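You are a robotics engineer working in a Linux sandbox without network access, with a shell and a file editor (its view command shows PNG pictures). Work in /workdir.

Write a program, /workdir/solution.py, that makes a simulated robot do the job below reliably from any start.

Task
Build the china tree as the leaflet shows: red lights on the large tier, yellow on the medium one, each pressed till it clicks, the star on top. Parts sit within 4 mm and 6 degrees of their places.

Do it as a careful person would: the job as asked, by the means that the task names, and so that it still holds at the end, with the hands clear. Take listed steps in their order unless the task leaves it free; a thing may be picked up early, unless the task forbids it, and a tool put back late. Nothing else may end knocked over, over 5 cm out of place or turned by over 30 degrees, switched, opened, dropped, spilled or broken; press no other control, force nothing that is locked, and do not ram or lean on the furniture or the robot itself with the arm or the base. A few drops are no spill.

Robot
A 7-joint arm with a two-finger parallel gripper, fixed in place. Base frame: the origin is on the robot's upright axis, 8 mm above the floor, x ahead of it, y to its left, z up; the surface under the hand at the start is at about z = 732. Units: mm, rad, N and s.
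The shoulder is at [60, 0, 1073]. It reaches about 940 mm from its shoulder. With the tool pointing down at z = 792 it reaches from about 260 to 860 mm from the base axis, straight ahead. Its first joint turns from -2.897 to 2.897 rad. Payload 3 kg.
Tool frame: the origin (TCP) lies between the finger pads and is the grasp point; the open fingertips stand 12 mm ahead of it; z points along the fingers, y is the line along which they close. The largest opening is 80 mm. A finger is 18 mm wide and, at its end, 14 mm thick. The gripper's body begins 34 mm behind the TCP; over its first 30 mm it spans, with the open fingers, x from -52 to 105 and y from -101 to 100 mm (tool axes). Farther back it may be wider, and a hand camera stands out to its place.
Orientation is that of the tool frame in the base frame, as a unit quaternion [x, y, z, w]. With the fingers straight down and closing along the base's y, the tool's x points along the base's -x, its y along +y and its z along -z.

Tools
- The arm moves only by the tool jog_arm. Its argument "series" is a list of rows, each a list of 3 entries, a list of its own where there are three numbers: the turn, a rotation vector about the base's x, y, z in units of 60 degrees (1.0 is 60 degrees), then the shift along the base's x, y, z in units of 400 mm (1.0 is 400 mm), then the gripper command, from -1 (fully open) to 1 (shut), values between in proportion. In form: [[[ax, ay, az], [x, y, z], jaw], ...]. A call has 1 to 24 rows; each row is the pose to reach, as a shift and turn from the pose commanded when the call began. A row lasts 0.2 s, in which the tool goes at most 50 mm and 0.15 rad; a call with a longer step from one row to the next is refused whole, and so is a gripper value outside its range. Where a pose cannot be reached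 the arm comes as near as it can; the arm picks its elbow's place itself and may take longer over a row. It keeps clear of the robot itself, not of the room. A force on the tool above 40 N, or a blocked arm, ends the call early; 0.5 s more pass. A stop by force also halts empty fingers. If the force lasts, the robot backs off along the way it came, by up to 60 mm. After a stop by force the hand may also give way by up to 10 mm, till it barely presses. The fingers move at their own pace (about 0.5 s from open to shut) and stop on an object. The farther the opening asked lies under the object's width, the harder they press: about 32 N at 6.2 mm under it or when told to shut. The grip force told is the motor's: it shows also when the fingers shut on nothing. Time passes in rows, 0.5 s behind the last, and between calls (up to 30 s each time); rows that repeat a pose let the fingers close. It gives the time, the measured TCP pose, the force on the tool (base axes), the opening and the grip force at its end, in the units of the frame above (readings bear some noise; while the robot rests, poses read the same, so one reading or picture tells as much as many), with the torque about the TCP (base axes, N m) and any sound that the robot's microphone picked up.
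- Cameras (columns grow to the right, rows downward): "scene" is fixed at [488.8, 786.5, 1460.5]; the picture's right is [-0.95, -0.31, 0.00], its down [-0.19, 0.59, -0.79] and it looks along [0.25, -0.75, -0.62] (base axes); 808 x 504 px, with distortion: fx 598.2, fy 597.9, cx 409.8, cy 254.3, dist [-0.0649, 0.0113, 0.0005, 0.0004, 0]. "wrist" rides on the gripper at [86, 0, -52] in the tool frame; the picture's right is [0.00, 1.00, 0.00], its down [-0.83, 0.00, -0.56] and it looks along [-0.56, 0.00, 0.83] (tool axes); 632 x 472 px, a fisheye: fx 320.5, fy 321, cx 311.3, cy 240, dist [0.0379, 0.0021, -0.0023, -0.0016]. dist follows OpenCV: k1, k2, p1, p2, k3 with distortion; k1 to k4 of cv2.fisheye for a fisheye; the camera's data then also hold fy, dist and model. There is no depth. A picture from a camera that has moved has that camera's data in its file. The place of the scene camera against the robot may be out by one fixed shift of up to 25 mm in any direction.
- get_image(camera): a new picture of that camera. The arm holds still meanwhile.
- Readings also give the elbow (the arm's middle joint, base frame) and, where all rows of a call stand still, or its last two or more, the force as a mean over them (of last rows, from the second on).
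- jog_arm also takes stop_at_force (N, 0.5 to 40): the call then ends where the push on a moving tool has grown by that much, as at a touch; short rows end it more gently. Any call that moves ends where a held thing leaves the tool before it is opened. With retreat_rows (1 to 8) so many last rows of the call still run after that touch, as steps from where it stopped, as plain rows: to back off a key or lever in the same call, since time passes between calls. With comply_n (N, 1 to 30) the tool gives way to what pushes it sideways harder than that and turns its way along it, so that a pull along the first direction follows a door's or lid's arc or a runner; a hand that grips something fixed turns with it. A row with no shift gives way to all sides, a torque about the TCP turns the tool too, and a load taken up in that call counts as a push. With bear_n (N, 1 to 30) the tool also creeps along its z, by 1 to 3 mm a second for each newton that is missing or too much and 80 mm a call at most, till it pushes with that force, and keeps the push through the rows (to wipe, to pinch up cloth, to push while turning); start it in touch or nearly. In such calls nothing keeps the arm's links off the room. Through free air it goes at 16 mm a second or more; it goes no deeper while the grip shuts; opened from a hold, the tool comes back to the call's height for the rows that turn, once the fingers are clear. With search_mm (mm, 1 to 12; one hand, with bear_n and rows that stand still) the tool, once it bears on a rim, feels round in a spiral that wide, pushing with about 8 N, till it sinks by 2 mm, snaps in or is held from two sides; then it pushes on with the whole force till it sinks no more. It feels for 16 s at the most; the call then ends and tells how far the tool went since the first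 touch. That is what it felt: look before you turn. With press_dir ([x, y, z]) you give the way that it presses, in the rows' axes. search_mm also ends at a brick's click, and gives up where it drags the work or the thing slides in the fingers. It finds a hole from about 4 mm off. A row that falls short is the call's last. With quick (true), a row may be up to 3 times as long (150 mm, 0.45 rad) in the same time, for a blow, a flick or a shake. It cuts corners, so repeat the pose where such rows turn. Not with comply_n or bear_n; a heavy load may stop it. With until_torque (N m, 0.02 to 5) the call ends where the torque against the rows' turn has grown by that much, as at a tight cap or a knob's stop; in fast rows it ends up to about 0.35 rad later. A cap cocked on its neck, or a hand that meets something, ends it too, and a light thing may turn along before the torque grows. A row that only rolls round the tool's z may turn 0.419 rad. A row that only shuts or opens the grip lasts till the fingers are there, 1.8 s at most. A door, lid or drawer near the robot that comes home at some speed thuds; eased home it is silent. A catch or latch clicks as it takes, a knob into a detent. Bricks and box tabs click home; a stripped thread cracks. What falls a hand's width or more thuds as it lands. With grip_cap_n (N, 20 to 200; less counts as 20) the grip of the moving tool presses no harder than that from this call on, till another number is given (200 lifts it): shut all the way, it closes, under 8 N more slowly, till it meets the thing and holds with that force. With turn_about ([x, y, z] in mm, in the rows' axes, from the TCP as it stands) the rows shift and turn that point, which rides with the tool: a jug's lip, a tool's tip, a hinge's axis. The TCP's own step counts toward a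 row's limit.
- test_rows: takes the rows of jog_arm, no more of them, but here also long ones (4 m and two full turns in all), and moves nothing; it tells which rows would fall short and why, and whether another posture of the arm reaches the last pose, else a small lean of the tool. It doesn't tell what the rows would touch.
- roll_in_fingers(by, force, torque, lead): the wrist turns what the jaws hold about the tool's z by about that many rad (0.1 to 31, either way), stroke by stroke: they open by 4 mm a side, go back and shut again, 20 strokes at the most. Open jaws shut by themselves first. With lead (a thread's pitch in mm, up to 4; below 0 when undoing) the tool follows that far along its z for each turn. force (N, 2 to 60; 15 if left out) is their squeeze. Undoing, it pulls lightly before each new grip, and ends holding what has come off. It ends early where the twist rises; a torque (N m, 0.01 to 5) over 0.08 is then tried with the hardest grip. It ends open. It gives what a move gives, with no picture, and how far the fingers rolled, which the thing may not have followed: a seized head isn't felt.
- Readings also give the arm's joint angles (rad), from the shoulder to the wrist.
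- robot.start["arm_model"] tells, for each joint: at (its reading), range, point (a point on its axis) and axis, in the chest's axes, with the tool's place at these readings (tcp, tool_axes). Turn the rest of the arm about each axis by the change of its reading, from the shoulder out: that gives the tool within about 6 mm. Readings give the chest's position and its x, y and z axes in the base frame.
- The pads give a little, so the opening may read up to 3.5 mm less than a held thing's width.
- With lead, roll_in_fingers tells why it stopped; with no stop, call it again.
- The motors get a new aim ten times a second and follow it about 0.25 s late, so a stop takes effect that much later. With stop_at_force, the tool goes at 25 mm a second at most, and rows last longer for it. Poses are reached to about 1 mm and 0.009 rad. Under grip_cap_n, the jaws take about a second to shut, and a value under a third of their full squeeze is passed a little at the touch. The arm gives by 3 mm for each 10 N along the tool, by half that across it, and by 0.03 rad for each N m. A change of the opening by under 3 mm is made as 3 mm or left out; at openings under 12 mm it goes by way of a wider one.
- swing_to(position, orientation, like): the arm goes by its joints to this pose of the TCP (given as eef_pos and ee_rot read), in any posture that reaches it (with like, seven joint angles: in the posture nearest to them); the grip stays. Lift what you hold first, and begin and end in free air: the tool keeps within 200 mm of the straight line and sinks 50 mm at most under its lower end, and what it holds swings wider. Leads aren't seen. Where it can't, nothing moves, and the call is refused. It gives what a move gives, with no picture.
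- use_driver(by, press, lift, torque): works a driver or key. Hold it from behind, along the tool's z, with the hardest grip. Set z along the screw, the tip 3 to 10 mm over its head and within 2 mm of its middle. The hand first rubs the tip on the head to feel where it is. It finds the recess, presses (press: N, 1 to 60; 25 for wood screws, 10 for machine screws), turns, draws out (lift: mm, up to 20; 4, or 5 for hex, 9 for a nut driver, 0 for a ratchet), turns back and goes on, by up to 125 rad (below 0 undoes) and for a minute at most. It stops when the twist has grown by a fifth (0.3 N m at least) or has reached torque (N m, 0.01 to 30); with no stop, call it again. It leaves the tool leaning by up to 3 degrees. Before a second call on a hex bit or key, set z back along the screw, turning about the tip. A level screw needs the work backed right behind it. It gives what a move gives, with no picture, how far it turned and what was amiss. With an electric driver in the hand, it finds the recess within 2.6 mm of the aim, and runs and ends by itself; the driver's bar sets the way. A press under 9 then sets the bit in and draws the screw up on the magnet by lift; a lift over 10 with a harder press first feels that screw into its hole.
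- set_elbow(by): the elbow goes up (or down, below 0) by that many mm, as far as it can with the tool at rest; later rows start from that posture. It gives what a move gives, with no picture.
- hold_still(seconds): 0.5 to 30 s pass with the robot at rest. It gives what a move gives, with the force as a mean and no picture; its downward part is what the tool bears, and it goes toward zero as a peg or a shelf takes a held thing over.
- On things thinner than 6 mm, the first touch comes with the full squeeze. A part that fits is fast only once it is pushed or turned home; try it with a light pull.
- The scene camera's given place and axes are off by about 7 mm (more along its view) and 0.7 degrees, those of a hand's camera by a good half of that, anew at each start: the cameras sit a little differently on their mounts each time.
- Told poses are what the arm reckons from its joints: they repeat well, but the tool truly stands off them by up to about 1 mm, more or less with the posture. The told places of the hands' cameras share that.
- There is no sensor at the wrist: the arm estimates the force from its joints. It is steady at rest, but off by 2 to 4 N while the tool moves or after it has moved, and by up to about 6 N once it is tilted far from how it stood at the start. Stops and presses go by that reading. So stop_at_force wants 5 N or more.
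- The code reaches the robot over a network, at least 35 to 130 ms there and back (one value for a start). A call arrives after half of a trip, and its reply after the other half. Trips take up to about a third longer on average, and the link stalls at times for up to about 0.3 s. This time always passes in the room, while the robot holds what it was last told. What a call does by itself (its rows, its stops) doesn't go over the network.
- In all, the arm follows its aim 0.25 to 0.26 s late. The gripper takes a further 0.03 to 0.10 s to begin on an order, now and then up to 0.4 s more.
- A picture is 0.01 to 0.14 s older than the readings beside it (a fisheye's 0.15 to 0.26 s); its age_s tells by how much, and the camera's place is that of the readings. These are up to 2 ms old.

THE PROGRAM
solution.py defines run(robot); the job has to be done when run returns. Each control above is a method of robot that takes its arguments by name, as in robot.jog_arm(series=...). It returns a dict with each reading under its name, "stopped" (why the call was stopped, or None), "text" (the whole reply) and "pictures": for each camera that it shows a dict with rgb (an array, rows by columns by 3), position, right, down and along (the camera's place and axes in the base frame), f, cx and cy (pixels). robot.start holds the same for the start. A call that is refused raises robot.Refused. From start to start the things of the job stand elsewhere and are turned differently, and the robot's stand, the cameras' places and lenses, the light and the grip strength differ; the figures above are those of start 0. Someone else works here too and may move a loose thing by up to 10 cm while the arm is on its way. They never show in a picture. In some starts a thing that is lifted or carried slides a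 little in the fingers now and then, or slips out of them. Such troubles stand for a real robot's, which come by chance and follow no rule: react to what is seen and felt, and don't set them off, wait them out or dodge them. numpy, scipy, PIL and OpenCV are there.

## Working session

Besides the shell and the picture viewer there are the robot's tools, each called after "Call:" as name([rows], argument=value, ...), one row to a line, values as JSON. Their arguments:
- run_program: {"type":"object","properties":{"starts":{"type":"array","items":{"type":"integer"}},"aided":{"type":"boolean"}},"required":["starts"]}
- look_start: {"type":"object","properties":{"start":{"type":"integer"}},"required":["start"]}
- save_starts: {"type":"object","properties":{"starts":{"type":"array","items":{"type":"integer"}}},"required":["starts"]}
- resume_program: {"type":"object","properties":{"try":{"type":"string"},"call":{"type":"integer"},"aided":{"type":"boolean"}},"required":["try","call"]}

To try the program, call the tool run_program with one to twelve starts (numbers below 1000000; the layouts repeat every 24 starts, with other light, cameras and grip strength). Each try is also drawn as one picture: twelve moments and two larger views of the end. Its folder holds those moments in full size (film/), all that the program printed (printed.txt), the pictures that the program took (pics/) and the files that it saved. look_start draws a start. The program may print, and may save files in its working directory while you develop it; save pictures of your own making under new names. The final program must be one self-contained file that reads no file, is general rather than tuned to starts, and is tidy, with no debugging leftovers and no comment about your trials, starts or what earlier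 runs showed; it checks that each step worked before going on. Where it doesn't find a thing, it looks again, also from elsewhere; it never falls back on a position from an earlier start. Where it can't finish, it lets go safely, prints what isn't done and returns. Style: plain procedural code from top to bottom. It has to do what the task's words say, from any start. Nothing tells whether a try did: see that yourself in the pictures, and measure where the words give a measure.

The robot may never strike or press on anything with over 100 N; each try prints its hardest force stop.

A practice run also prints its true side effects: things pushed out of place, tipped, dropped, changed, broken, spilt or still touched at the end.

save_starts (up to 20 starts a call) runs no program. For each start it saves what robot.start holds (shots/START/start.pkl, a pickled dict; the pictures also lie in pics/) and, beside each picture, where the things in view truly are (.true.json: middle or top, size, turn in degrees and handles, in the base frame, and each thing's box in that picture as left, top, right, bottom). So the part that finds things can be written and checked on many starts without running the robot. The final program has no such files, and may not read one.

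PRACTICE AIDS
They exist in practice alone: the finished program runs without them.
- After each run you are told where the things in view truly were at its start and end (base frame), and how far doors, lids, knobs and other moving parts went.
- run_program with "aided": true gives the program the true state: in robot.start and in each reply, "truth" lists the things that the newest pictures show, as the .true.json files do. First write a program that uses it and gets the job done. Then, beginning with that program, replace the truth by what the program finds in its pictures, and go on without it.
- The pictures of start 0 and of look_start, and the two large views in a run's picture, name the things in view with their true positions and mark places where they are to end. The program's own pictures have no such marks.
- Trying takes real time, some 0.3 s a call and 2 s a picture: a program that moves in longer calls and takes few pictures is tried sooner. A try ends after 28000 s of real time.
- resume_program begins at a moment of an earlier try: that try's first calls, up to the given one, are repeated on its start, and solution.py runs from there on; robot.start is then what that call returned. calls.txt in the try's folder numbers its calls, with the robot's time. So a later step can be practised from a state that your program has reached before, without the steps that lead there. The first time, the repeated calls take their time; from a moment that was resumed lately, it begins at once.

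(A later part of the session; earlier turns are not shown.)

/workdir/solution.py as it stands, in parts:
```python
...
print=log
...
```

View /workdir/v/s.png

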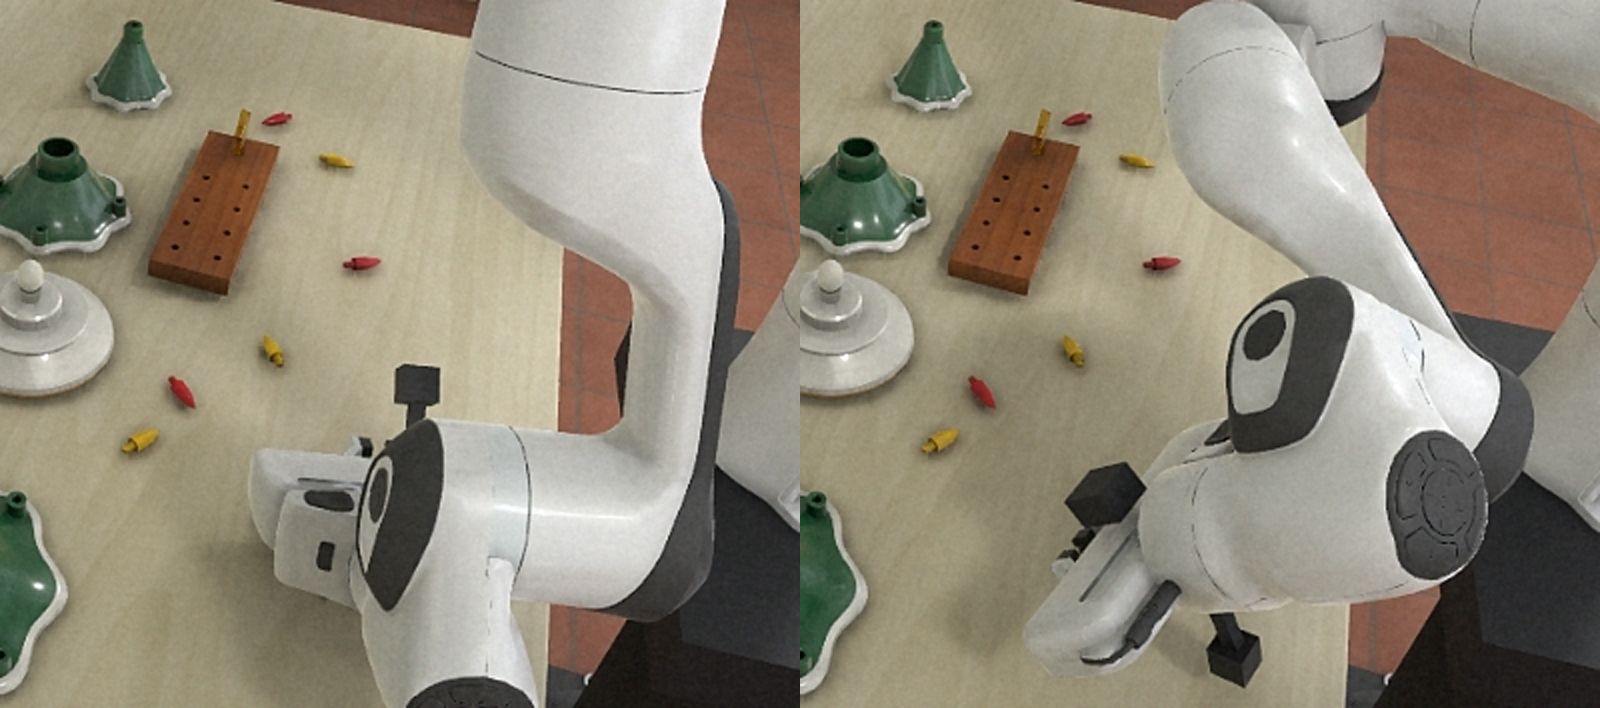

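```bash
cd /workdir; ls; ls dev runs; cat dev/base.py; cat dev/ba0.py; cat dev/geo1.py
```

```text
dev
pics
runs
shots
solution.py
start0
t0.py
t1.py
v
dev:
ba0.py
base.py
geo0.py
geo1.py
h0.npy
sheet.py
sheetp.py

runs:
003_start15
004_start0
005_start0
006_start0
007_start0
008_start0
009_start0
010_start0
011_start0
011_start120
011_start24
011_start48
011_start72
011_start96
012_start0
import numpy as np, cv2, pickle, time
from scipy.spatial.transform import Rotation as Rot
np.set_printoptions(precision=2,suppress=True,linewidth=160)
def unit(v): v=np.asarray(v,float); return v/np.linalg.norm(v,axis=-1,keepdims=True)
def camR(c): return np.array([c['right'],c['down'],c['along']],float)
def project(c,P):
    X=(np.asarray(P,float)-c['position'])@camR(c).T
    d=c['dist']
    if c['model']=='fisheye':
        r=np.hypot(X[...,0],X[...,1])+1e-12; t=np.arctan2(r,X[...,2]); t2=t*t
        s=t*(1+t2*(d[0]+t2*(d[1]+t2*(d[2]+t2*d[3]))))/r
        x,y=X[...,0]*s,X[...,1]*s
    else:
        x,y=X[...,0]/X[...,2],X[...,1]/X[...,2]; r2=x*x+y*y
        k=1+r2*(d[0]+r2*(d[1]+r2*d[4]))
        x,y=x*k+2*d[2]*x*y+d[3]*(r2+2*x*x),y*k+d[2]*(r2+2*y*y)+2*d[3]*x*y
    return np.stack([c['f']*x+c['cx'],c['fy']*y+c['cy']],-1)
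def rays(c,uv):
    uv=np.asarray(uv,float); x=(uv[...,0]-c['cx'])/c['f']; y=(uv[...,1]-c['cy'])/c['fy']; d=c['dist']
    if c['model']=='fisheye':
        r=np.hypot(x,y)+1e-12; t=r.copy()
        for _ in range(12):
            t2=t*t; t=r/(1+t2*(d[0]+t2*(d[1]+t2*(d[2]+t2*d[3]))))
        X=np.stack([x/r*np.sin(t),y/r*np.sin(t),np.cos(t)],-1)
    else:
        a,b=x.copy(),y.copy()
        for _ in range(12):
            r2=a*a+b*b;k=1+r2*(d[0]+r2*(d[1]+r2*d[4]))
            a,b=(x-2*d[2]*a*b-d[3]*(r2+2*a*a))/k,(y-d[2]*(r2+2*b*b)-2*d[3]*a*b)/k
        X=unit(np.stack([a,b,np.ones_like(a)],-1))
    return X@camR(c)
def onplane(c,uv,z):
    r=rays(c,uv); return c['position']+r*((z-c['position'][2])/r[...,2])[...,None]
CAM=np.array([86,0,-52.]); CAM_R=np.array([[0,1,0],[-.8269,0,-.5624],[-.5624,0,.8269]])
def lookpose(target,dist,az,el,off=0):
    """camera at dist from target, looking along azimuth az, el below the horizon"""
    el=el+off
    a0=np.array([np.cos(az)*np.cos(el-off),np.sin(az)*np.cos(el-off),-np.sin(el-off)])
    a=np.array([np.cos(az)*np.cos(el),np.sin(az)*np.cos(el),-np.sin(el)]); r=np.array([-np.sin(az),np.cos(az),0]); d=np.cross(a,r)
    R=np.array([r,d,a]).T@CAM_R
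    R=Rot.from_matrix(R).as_matrix()
    return np.asarray(target,float)-a0*dist-R@CAM,R
def toolR(az,tilt=0):
    return Rot.from_euler('z',az).as_matrix()@Rot.from_euler('y',np.pi-tilt).as_matrix()
S={}
def upd(r): S['r']=r; S['p']=np.array(r['eef_pos']); S['R']=Rot.from_quat(r['ee_rot']).as_matrix(); return r
def move(robot,p,R=None,jaw=None,step=45,**kw):
    if jaw is not None: S['jaw']=jaw
    R=S['R'] if R is None else R
    while True:
        d=np.asarray(p,float)-S['p']; w=Rot.from_matrix(R@S['R'].T).as_rotvec()
        n=max(1,int(np.ceil(max(np.linalg.norm(d)/step,np.linalg.norm(w)/.14))))
        rows=[[list(w*k/n/np.radians(60)),list(d*k/n/400),S['jaw']] for k in range(1,min(n,24)+1)]
        r=upd(robot.jog_arm(series=rows,**kw))
        if r['stopped']: print('stopped',r['stopped'])
        if n<=24 or r['stopped']: return r
def jaw(mm): return float(1-mm/40)
PICS=[]
def snap(robot,tag,cam='wrist'):
    r=robot.get_image(camera=cam); c=dict(r['pictures'][cam]); c['tag']=tag; c['p']=S['p'];c['R']=S['R'];c['truth']=r.get('truth');c['w']=S['r']['gripper_width'];c['q']=S['r']['joint angles']
    PICS.append(c); return r
def dump(): pickle.dump(PICS,open('pics.pkl','wb'))
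rad=np.radians
def show(tag,r=None):
    r=S['r'] if r is None else r
    extra=[l for l in r['text'].split('\n') if l.split(':')[0] not in('clock','eef_pos','ee_rot','wrist_force','ft_torque','gripper_width','gripper_force','joint angles','elbow','chest position','chest axes','mean force','stops so far',"joints allow a turn about the tool's z of")]
    print(tag,r['clock'],r['eef_pos'],'F',r['wrist_force'],'w',r['gripper_width'],r['gripper_force'],extra)
def tr(r,name):
    print('   ',[(t['name'][:6],t['centre'],t['yaw'],t['tilt'],t['foot_top_z']) for t in r['truth'] if any(n in t['name'] for n in name.split())])
def go(robot,p,R=None,**k):
    move(robot,p,R,**k); upd(robot.hold_still(seconds=.5)); return move(robot,p,R)
def pic(robot,tag,cam='wrist',names='large'):
    upd(robot.hold_still(seconds=.5)); show(tag); r=snap(robot,tag,cam)
    L=[t for t in r['truth'] if 'light' in t['name'] and np.linalg.norm(t['centre']-S['p'])<50 or any(n in t['name'] for n in names.split())]
    print('    ',[(t['name'][:5],t['centre'],t['yaw'],t['tilt']) for t in L]); return min(L,key=lambda t:np.linalg.norm(t['centre']-S['p'])) if L else None
def step(robot,d,n=1,**k):
    return upd(robot.jog_arm(series=[[[0,0,0],list(np.array(d)/400*(i+1)/n),S['jaw']] for i in range(n)],**k))
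import builtins
def log(*a):
    with open('log.txt','a') as f: builtins.print(*a,file=f)
exec(open('dev/base.py').read())
from scipy.optimize import least_squares
from scipy import ndimage as ndi
P=pickle.load(open('runs/004_start0/pics.pkl','rb'))[:26]
def corr(c,h):
    c=dict(c); M=camR(c); U,_,V=np.linalg.svd(M); M=U@V
    c['position']=c['position']+h[:3]@M; M=Rot.from_rotvec(h[3:]/100).as_matrix().T@M
    c['right'],c['down'],c['along']=M; return c
if __name__=='__main__':
  uv=np.array([[1521,595],[1587,599],[1653,607],[1713,616],[1517,662],[1581,667],[1644,673],[1702,680]])-[1264,472]
  H=onplane(P[22],uv,752); h=np.zeros(6)
  for it in range(3):
    obs=[]
    for i,c0 in enumerate(P):
        c=corr(c0,h); red=c['rgb'][:,:,0].astype(np.float32)
        for k in range(8):
            d=c['position']-H[k]
            if np.linalg.norm(d)>400 or unit(d)[2]<.4: continue
            g=np.mgrid[-10:10.1:.25,-10:10.1:.25].transpose(1,2,0); X=H[k]+np.dstack([g,g[...,0]*0]); u=project(c,X)
            if u.min()<3 or u[...,0].max()>628 or u[...,1].max()>330: continue
            v=cv2.remap(red,u.astype(np.float32),None,cv2.INTER_LINEAR); bg=np.median(v); w=np.clip((bg*.8-v)/(bg*.35),0,1)
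            l,n=ndi.label(w>0); 
            if n==0: continue
            w=w*(l==l.flat[v.argmin()])
            a=w.sum()/16
            if not 15<a<60: continue
            obs.append((i,k,project(c,(X*w[...,None]).sum((0,1))/w.sum()),a))
    def f(x): 
        C={i:corr(P[i],x[:6]) for i in set(o[0] for o in obs)}
        return np.concatenate([project(C[i],x[6:].reshape(8,3)[k])-u for i,k,u,a in obs])
    s=least_squares(f,np.r_[h,H.ravel()],loss='soft_l1',f_scale=.5); h=s.x[:6];H=s.x[6:].reshape(8,3)
    print(len(obs),h,np.sqrt(np.mean(s.fun**2)))
  print(H,np.linalg.norm(np.diff(H,axis=0),axis=1),np.linalg.norm(H[:4]-H[4:],axis=1),2*np.sqrt(np.median([o[3] for o in obs])/np.pi))
  r=s.fun.reshape(-1,2)
  for i in sorted(set(o[0] for o in obs)):
    m=np.array([o[0]==i for o in obs]); print(i,m.sum(),r[m].mean(0),r[m].std(0))
  np.save('dev/h0.npy',h)
  a=np.radians(-95);print((H[:,:2]-[549,-159])@np.array([[np.cos(a),-np.sin(a)],[np.sin(a),np.cos(a)]]))
  print(np.mean([c['R'].T@(c['position']-c['p']) for c in P],0),np.mean([camR(c)@c['R'] for c in P],0)*1000)
__name__='x'
exec(open('dev/ba0.py').read())
h=np.load('dev/h0.npy')
P+= [c for i,c in enumerate(pickle.load(open('runs/005_start0/pics.pkl','rb'))) if i in(3,6,8,10)]
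def samp(im,u): return cv2.remap(im,u.astype(np.float32),None,cv2.INTER_LINEAR,borderMode=cv2.BORDER_REPLICATE)
def edge(im,u,n,w):
    s=np.arange(-w,w+.01,.25); v=samp(im,u[:,None]+n[:,None]*s[None,:,None]); g=ndi.gaussian_filter1d(v,3,axis=1,order=1,mode='nearest')
    k=np.clip(g.argmax(1),1,len(s)-2); i=np.arange(len(u)); a,b,c=g[i,k-1],g[i,k],g[i,k+1]
    return s[k]+.25*np.clip((a-c)/(2*(a-2*b+c)-1e-9),-1,1),b*4
def rim(sh,th): 
    r=sh[0]+sh[1]*np.cos(8*th)+sh[2]*np.cos(16*th); return np.c_[r*np.cos(th),r*np.sin(th),sh[3]+sh[4]*np.cos(8*th)]
def place(X,q): return Rot.from_euler('z',q[3]).apply(X)+q[:3]
for name,views,q0,sh,so in [('L',[4,8,9,10,11],[680,318,732.3,rad(12)],[92.2,4.6,0,9.4,0,89.3,24],45),('L2',[26,27,28,29],[677,57,766.3,rad(29)],[92.2,4.6,0,9.4,0,89.3,24],45),('M',[4,6,12,13,14,15,22],[701,-122,732.3,rad(-89)],[63.9,3.2,0,9.4,0,62,24],0),('S',[12,16,17,18,19,21,22],[680,-352,732.3,rad(-41)],[40,2,0,7,0,0,84],0)]:
    sh0=np.array(sh); x=np.r_[sh,q0[0],q0[1],q0[3],np.zeros(3*len(views))]
    def un(x): return x[:7],np.array([x[7],x[8],q0[2],x[9]]),[corr(P[i],h+np.r_[x[10+3*k:13+3*k],0,0,0]) for k,i in enumerate(views)]
    def socks(sh): a=rad(so+90*np.arange(4)); return np.c_[sh[5]*np.cos(a),sh[5]*np.sin(a),np.full(4,sh[6])]
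    for it,w in enumerate((10,6,3,3,2)):
        sh,q,C=un(x); O=[]
        for c in C:
            th=np.linspace(0,2*np.pi,160,endpoint=False); X=place(rim(sh,th),q); u=project(c,X); t=unit(project(c,place(rim(sh,th+.001),q))-u); n=np.c_[-t[:,1],t[:,0]]
            v=unit(c['position']-X); out=unit(X[:,:2]-q[:2]); sl=(v[:,:2]*out).sum(1)/v[:,2]
            im=c['rgb'][:,:,0].astype(np.float32); d,g=edge(im,u,n,w)
            ok=(sl>(-.7 if name!='S' else -.3))&(sl<1.2)&(g>15)&(u.min(1)>5)&(u[:,0]<626)&(u[:,1]<330)
            hs=[]
            for k,H in enumerate(place(socks(sh),q)):
                gg=np.mgrid[-7:7.1:.25,-7:7.1:.25].transpose(1,2,0); XX=H+np.dstack([gg,gg[...,0]*0]); uu=project(c,XX)
                if uu.min()<3 or uu[...,0].max()>628 or uu[...,1].max()>330 or unit(c['position']-H)[2]<.45 or it<1: continue
                vv=samp(c['rgb'][:,:,1].astype(np.float32),project(c,H+np.dstack([*np.mgrid[-10:10.1:.25,-10:10.1:.25],np.zeros((81,81))])))
                rr=np.hypot(*np.mgrid[-5:5.1:.25,-5:5.1:.25]); K=((rr>3.2)&(rr<5))/((rr>3.2)&(rr<5)).sum()-(rr<3.2)/(rr<3.2).sum()
                m=cv2.matchTemplate(vv,K.astype(np.float32),cv2.TM_CCORR); a,b=np.unravel_index(m.argmax(),m.shape)
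                if m.max()>15 and np.hypot(a-20,b-20)<12: hs.append((k,project(c,H+[a/4-5,b/4-5,0])))
            O.append((th[ok],(u+n*d[:,None])[ok],n[ok],hs))
        def f(x,sp=False):
            sh,q,C=un(x)
            a=np.concatenate([((project(c,place(rim(sh,o[0]),q))-o[1])*o[2]).sum(1) for c,o in zip(C,O)])
            b=np.concatenate([[0]]+[project(c,place(socks(sh),q)[k])-u for c,o in zip(C,O) for k,u in o[3]])
            return (a,b) if sp else np.r_[a,3*b,x[10:]*2,(x[5:7]-sh0[5:7])*.01]
        s=least_squares(f,x,loss='soft_l1',f_scale=.5); x=s.x
    a,b=f(x,1);print(name,x[:7],x[7:9],np.degrees(x[9]),len(a),a.std(),np.median(abs(a)),len(b),b.std(),x[10:].std())
    print(x[10:].reshape(-1,3).T)
```

View /workdir/start0/pics/000_scene.png

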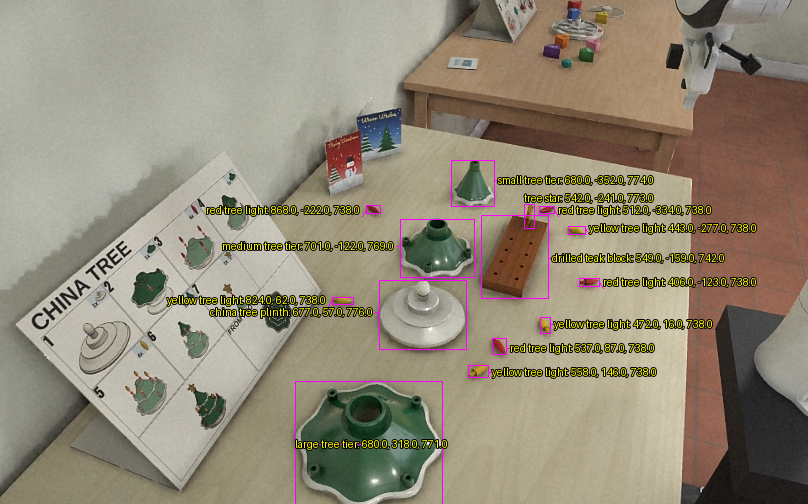

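```bash
cd /workdir; cat dev/sheet.py dev/sheetp.py t0.py; python -c "
import pickle
P=pickle.load(open('runs/004_start0/pics.pkl','rb'))
print([(i,c['tag']) for i,c in enumerate(P)])
print(P[4]['truth'][0])
s=pickle.load(open('shots/0/start.pkl','rb'));print(s.keys());print(s['arm_model'])
"; python dev/sheet.py runs/004_start0/pics.pkl "0 1 2 4 9 22" 3
```

```text
import sys,pickle,cv2,numpy as np
P=pickle.load(open(sys.argv[1],'rb')); idx=eval(sys.argv[2]); nc=int(sys.argv[3]); sc=float(sys.argv[4]) if len(sys.argv)>4 else 1
crop=eval(sys.argv[5]) if len(sys.argv)>5 else (0,0,632,472)
ims=[]
for i in idx:
    im=cv2.resize(P[i]['rgb'][:,:,::-1],(632,472))[crop[1]:crop[3],crop[0]:crop[2]]; im=cv2.resize(im,None,fx=sc,fy=sc,interpolation=cv2.INTER_CUBIC); cv2.putText(im,f"{i} {P[i].get('tag','')}",(4,14),0,.5,(255,255,0)); ims.append(im)
while len(ims)%nc: ims.append(ims[0]*0)
cv2.imwrite('v/s.png',np.vstack([np.hstack(ims[k:k+nc]) for k in range(0,len(ims),nc)]))
import sys,glob,cv2,numpy as np,os
F=sorted(glob.glob(sys.argv[1]+'/pics/*.png'),key=lambda f:int(os.path.basename(f).split('_')[0])); idx=eval(sys.argv[2]); nc=int(sys.argv[3]); sc=float(sys.argv[4]) if len(sys.argv)>4 else 1
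crop=eval(sys.argv[5]) if len(sys.argv)>5 else (0,0,632,472)
ims=[]
for i in idx:
    im=cv2.resize(cv2.imread(F[i]),(632,472))[crop[1]:crop[3],crop[0]:crop[2]]; im=cv2.resize(im,None,fx=sc,fy=sc,interpolation=cv2.INTER_CUBIC if sc>1 else cv2.INTER_AREA); cv2.putText(im,f"{i} {os.path.basename(F[i])}",(4,14),0,.5,(255,255,0)); ims.append(im)
while len(ims)%nc: ims.append(ims[0]*0)
cv2.imwrite('v/s.png',np.vstack([np.hstack(ims[k:k+nc]) for k in range(0,len(ims),nc)]))
import pickle, numpy as np, cv2, json
for g in range(6):
  ims=[]
  for i in range(g*4,g*4+4):
    d=pickle.load(open(f'shots/{i}/start.pkl','rb'))
    ims.append(d['pictures']['scene']['rgb'][:,:,::-1])
  cv2.imwrite(f'v/g{g}.png',np.vstack([np.hstack(ims[:2]),np.hstack(ims[2:])]))
tiles=[]
for i in range(24):
    d=pickle.load(open(f'shots/{i}/start.pkl','rb'))
    T=json.load(open(f'shots/{i}/pics/000_scene.true.json'))['things']
    T2=json.load(open(f'shots/{i}/pics/000_wrist.true.json'))['things']
    n1=len(T)
    for t in T2:
        if not any(t['centre']==u['centre'] for u in T): T.append(t)
    s=''
    for t in T:
        c=t['centre']
        if 'light' not in t['name']: s+=f" {t['name'][:5]} r{np.hypot(c[0],c[1]):.0f} a{np.degrees(np.arctan2(c[1],c[0])):.0f} y{t['yaw']:.0f}"
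    L=[int(np.hypot(*t['centre'][:2])) for t in T if 'light' in t['name']]
    print(i,n1,len(T),T[0]['foot_top_z'][0],d['chest position'][2],s,sorted(L),set(t['tilt'] for t in T if 'light' in t['name']))
    im=np.full((330,330,3),255,np.uint8)
    P=lambda c:(int(165-c[1]/6),int(200-c[0]/6))
    cv2.circle(im,P((0,0)),10,(0,0,0),1);cv2.circle(im,P((60,0)),int(800/6),(200,200,200),1)
    for t in T:
        n=t['name'];c=t['centre']
        col=(0,0,255) if 'red' in n else (0,190,220) if 'yellow' in n or 'star' in n else (0,130,0) if 'tier' in n else (120,120,120)
        if 'block' in n:
            a=np.radians(t['yaw']);u=np.array([np.cos(a),np.sin(a)]);v=np.array([-u[1],u[0]])
            cv2.polylines(im,[np.array([P(np.array(c[:2])+u*110*p+v*37*q) for p,q in[(1,1),(1,-1),(-1,-1),(-1,1)]])],True,(20,60,140))
        else: cv2.circle(im,P(c),max(2,int(t['size'][0]/12)),col,-1 if 'light' in n else 1)
    cv2.drawMarker(im,P(d['eef_pos']),(255,0,0),0,8);cv2.drawMarker(im,P(d['pictures']['scene']['position']),(255,0,255),1,8)
    cv2.putText(im,str(i),(5,20),0,.6,(0,0,0));cv2.rectangle(im,(0,0),(329,329),(0,0,0));tiles.append(im[:280])
cv2.imwrite('v/lay.png',np.vstack([np.hstack(tiles[k*6:k*6+6]) for k in range(4)]))
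S=set()
for i in range(24):
    for t in json.load(open(f'shots/{i}/pics/000_scene.true.json'))['things']: S.add((t['name'],tuple(t['size'])))
print(S)
[(0, 'open'), (1, 'w12'), (2, 'shut'), (3, 'leaf'), (4, 'china tree plinth'), (5, 'china tree plinth'), (6, 'china tree plinth'), (7, 'china tree plinth'), (8, 'large tree tier'), (9, 'large tree tier'), (10, 'large tree tier'), (11, 'large tree tier'), (12, 'medium tree tier'), (13, 'medium tree tier'), (14, 'medium tree tier'), (15, 'medium tree tier'), (16, 'small tree tier'), (17, 'small tree tier'), (18, 'small tree tier'), (19, 'small tree tier'), (20, 'star'), (21, 'star'), (22, 'block'), (23, 'light'), (24, 'light'), (25, 'light'), (26, 'scene')]
{'name': 'china tree plinth', 'centre': [677.0, 57.0, 776.0], 'size': [148.0, 148.0, 87.0], 'yaw': -90.0, 'tilt': 0, 'foot_top_z': [732.0, 820.0]}
dict_keys(['stopped', 'text', 'clock', 'eef_pos', 'ee_rot', 'wrist_force', 'ft_torque', 'gripper_width', 'gripper_force', 'joint angles', 'elbow', 'chest position', 'chest axes', 'pictures', 'arm_model'])
{'at': [-1.0177, -0.16965, -0.03735, 2.42287, -0.0075, 0.88837, -1.04824], 'range': [[-2.86234, 2.86234], [-1.72788, 1.72788], [-2.86234, 2.86234], [0.10472, 3.03687], [-2.86234, 2.86234], [-0.57596, 3.12414], [-3.64774, 2.07694]], 'point': [[60.0, 0.0, 0.0], [60.0, 0.0, 0.0], [32.0, 45.4, 311.5], [72.0, -25.4, 325.4], [245.8, -329.2, 147.2], [245.8, -329.2, 147.2], [289.7, -405.5, 40.2]], 'axis': [[0.0, 0.0, 1.0], [0.8509, 0.5253, 0.0], [-0.0887, 0.1437, 0.9856], [0.8696, 0.4937, 0.0063], [0.3865, -0.6728, -0.6308], [0.8673, 0.4978, 0.0005], [0.0004, 0.0003, -1.0]], 'slides': [False, False, False, False, False, False, False], 'tcp': [289.7, -405.5, -59.8], 'tool_axes': [[-1.0, 0.0014, -0.0004], [0.0014, 1.0, 0.0003], [0.0004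, 0.0003, -1.0]]}Traceback (most recent call last):
  File "/workdir/dev/sheet.py", line 2, in <module>
    P=pickle.load(open(sys.argv[1],'rb')); idx=eval(sys.argv[2]); nc=int(sys.argv[3]); sc=float(sys.argv[4]) if len(sys.argv)>4 else 1
                                               ~~~~^^^^^^^^^^^^^
  File "<string>", line 1
    0 1 2 4 9 22
      ^
SyntaxError: invalid syntax
```

View /workdir/v/s.png

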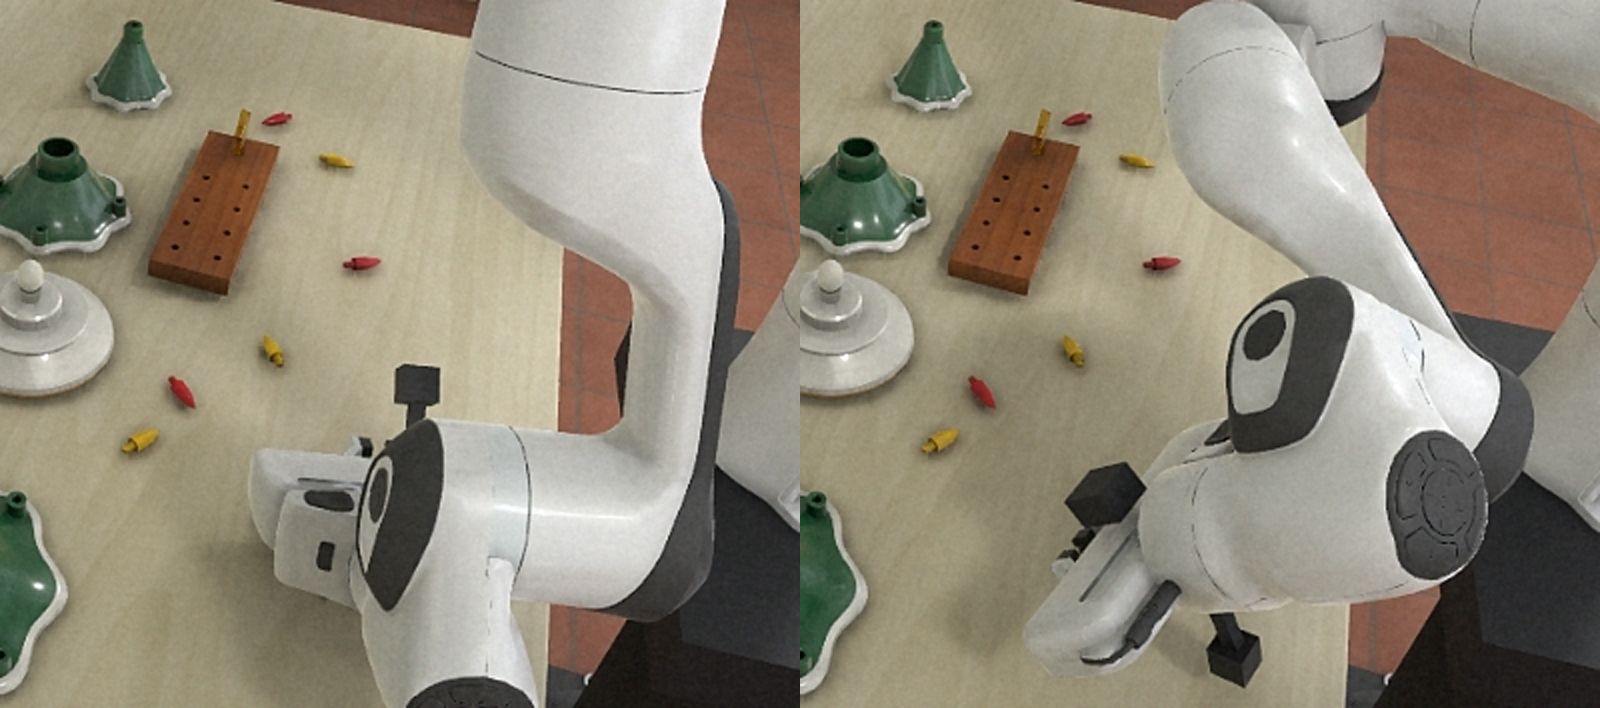

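```bash
cd /workdir; python dev/sheet.py runs/004_start0/pics.pkl "[3,4,9,13,22,23]" 3 0.9; python t0.py | cut -c1-260
```

```text
0 14 14 732.0 1073.1  china r679 a5 y-90 large r751 a25 y12 mediu r712 a-10 y-89 small r766 a-27 y-41 tree  r593 a-24 y-95 drill r572 a-16 y-95 [424, 472, 522, 544, 576, 611, 826, 895] {90}
1 13 13 734.0 1073.0  china r821 a55 y-33 large r871 a73 y-88 mediu r881 a41 y-36 small r827 a23 y84 tree  r699 a31 y-44 [517, 538, 585, 599, 630, 663, 721, 881] {90}
2 13 13 734.0 1073.2  china r546 a63 y122 large r782 a79 y-132 mediu r906 a46 y137 small r839 a25 y-72 tree  r630 a28 y-48 [387, 443, 514, 543, 671, 715, 718, 788] {90}
3 13 13 733.0 1072.8  china r651 a63 y155 large r812 a82 y-54 mediu r773 a45 y-35 small r741 a33 y-40 tree  r625 a34 y-40 drill r607 a41 y-40 [439, 509, 777, 779, 858, 860, 861] {90}
4 13 13 735.0 1072.9  china r718 a11 y174 large r822 a34 y50 mediu r714 a-8 y84 small r757 a-20 y-95 tree  r579 a-17 y-94 [368, 440, 553, 570, 592, 635, 684, 799] {90}
5 13 13 748.0 1073.0  china r697 a49 y-52 large r678 a72 y-121 mediu r778 a33 y-48 small r851 a22 y33 tree  r620 a23 y-52 [472, 513, 557, 564, 651, 674, 780, 889] {90}
6 14 14 748.0 1073.1  china r747 a21 y-85 large r832 a40 y114 mediu r788 a0 y179 small r616 a-21 y-11 tree  r570 a-7 y-90 drill r567 a2 y-90 [407, 543, 592, 614, 717, 732, 758, 802] {90}
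7 14 14 735.0 1073.1  china r641 a19 y-85 large r757 a36 y-79 mediu r847 a8 y-114 small r805 a-7 y130 tree  r587 a-9 y-86 drill r573 a-1 y-86 [408, 424, 443, 489, 490, 525, 705, 736] {90}
8 13 13 737.0 1073.0  china r828 a54 y37 large r814 a77 y143 mediu r838 a42 y-38 small r910 a31 y129 tree  r720 a31 y-38 [489, 534, 558, 605, 616, 623, 651, 712] {90}
9 14 14 744.0 1073.2  china r733 a56 y-48 large r790 a75 y-43 mediu r775 a35 y-45 small r460 a33 y-76 tree  r619 a24 y-50 drill r603 a32 y-50 [534, 581, 596, 674, 691, 758, 794, 851] {90}
10 13 13 741.0 1072.9  china r732 a61 y-42 large r810 a80 y137 mediu r791 a47 y-41 small r585 a26 y42 tree  r619 a37 y-43 [473, 568, 607, 723, 727, 822, 837, 854] {90}
11 14 14 735.0 1072.9  china r675 a-27 y-139 large r819 a-6 y-95 mediu r809 a-44 y-138 small r691 a-59 y30 tree  r519 a-56 y-133 drill r507 a-47 y-133 [525, 562, 593, 612, 779, 832, 837, 860] {90}
12 13 13 738.0 1072.9  china r744 a21 y-92 large r931 a39 y122 mediu r760 a7 y-98 small r834 a-6 y96 tree  r584 a-2 y-92 [370, 530, 540, 650, 660, 672, 799, 843] {90}
13 13 13 740.0 1073.0  china r725 a61 y-44 large r705 a87 y-128 mediu r830 a44 y-149 small r849 a31 y-13 tree  r611 a35 y-41 [546, 587, 598, 617, 729, 818, 827, 847] {90}
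14 14 14 750.0 1072.9  china r523 a22 y101 large r761 a40 y-52 mediu r748 a-4 y-87 small r703 a-27 y-8 tree  r581 a-16 y-87 drill r558 a-8 y-87 [505, 620, 625, 634, 712, 725, 733, 807] {90}
15 13 13 744.0 1073.1  china r712 a32 y-84 large r857 a48 y-135 mediu r910 a17 y159 small r840 a5 y-53 tree  r568 a7 y-86 [442, 564, 567, 580, 592, 616, 725, 837] {0, 90}
16 13 13 740.0 1073.1  china r598 a12 y87 large r709 a29 y176 mediu r721 a-9 y86 small r752 a-21 y-104 tree  r608 a-22 y-96 [384, 525, 530, 616, 735, 750, 862, 942] {90}
17 14 14 747.0 1072.9  china r690 a28 y-96 large r813 a45 y-160 mediu r785 a4 y43 small r633 a-15 y1 tree  r601 a-1 y-87 drill r602 a7 y-87 [410, 433, 469, 498, 518, 582, 818, 839] {90}
18 13 13 732.0 1073.0  china r495 a28 y16 large r737 a46 y77 mediu r744 a5 y148 small r697 a-15 y-96 tree  r553 a-11 y-86 [344, 412, 413, 472, 508, 591, 619, 699] {90}
19 13 13 737.0 1073.0  china r747 a14 y-99 large r779 a35 y28 mediu r818 a-1 y68 small r856 a-17 y-128 tree  r599 a-18 y-86 [439, 501, 507, 548, 619, 625, 657, 660] {90}
20 14 14 747.0 1073.0  china r621 a16 y94 large r776 a33 y-22 mediu r749 a-3 y-86 small r796 a-23 y108 tree  r631 a-15 y-89 drill r613 a-8 y-89 [511, 523, 529, 530, 710, 765, 770, 823] {90}
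21 14 14 747.0 1073.0  china r699 a59 y-38 large r807 a77 y21 mediu r784 a44 y-39 small r928 a33 y157 tree  r649 a31 y-44 drill r633 a38 y-44 [447, 486, 494, 539, 560, 564, 765, 824] {90}
22 13 13 744.0 1073.2  china r710 a13 y179 large r815 a37 y141 mediu r721 a-3 y-84 small r820 a-17 y-161 tree  r558 a-15 y-90 [342, 506, 580, 592, 627, 823, 859, 877] {90}
23 14 14 732.0 1073.2  china r805 a48 y127 large r710 a76 y-22 mediu r874 a34 y114 small r716 a10 y163 tree  r646 a22 y-50 drill r625 a29 y-50 [479, 488, 514, 539, 607, 671, 728, 755] {90}
{('yellow tree light', (12.0, 12.0, 37.0)), ('small tree tier', (98.0, 98.0, 84.0)), ('china tree plinth', (148.0, 148.0, 87.0)), ('red tree light', (12.0, 12.0, 37.0)), ('large tree tier', (210.0, 210.0, 78.0)), ('drilled teak block', (220.0, 75.0, 20.0)), ('
```

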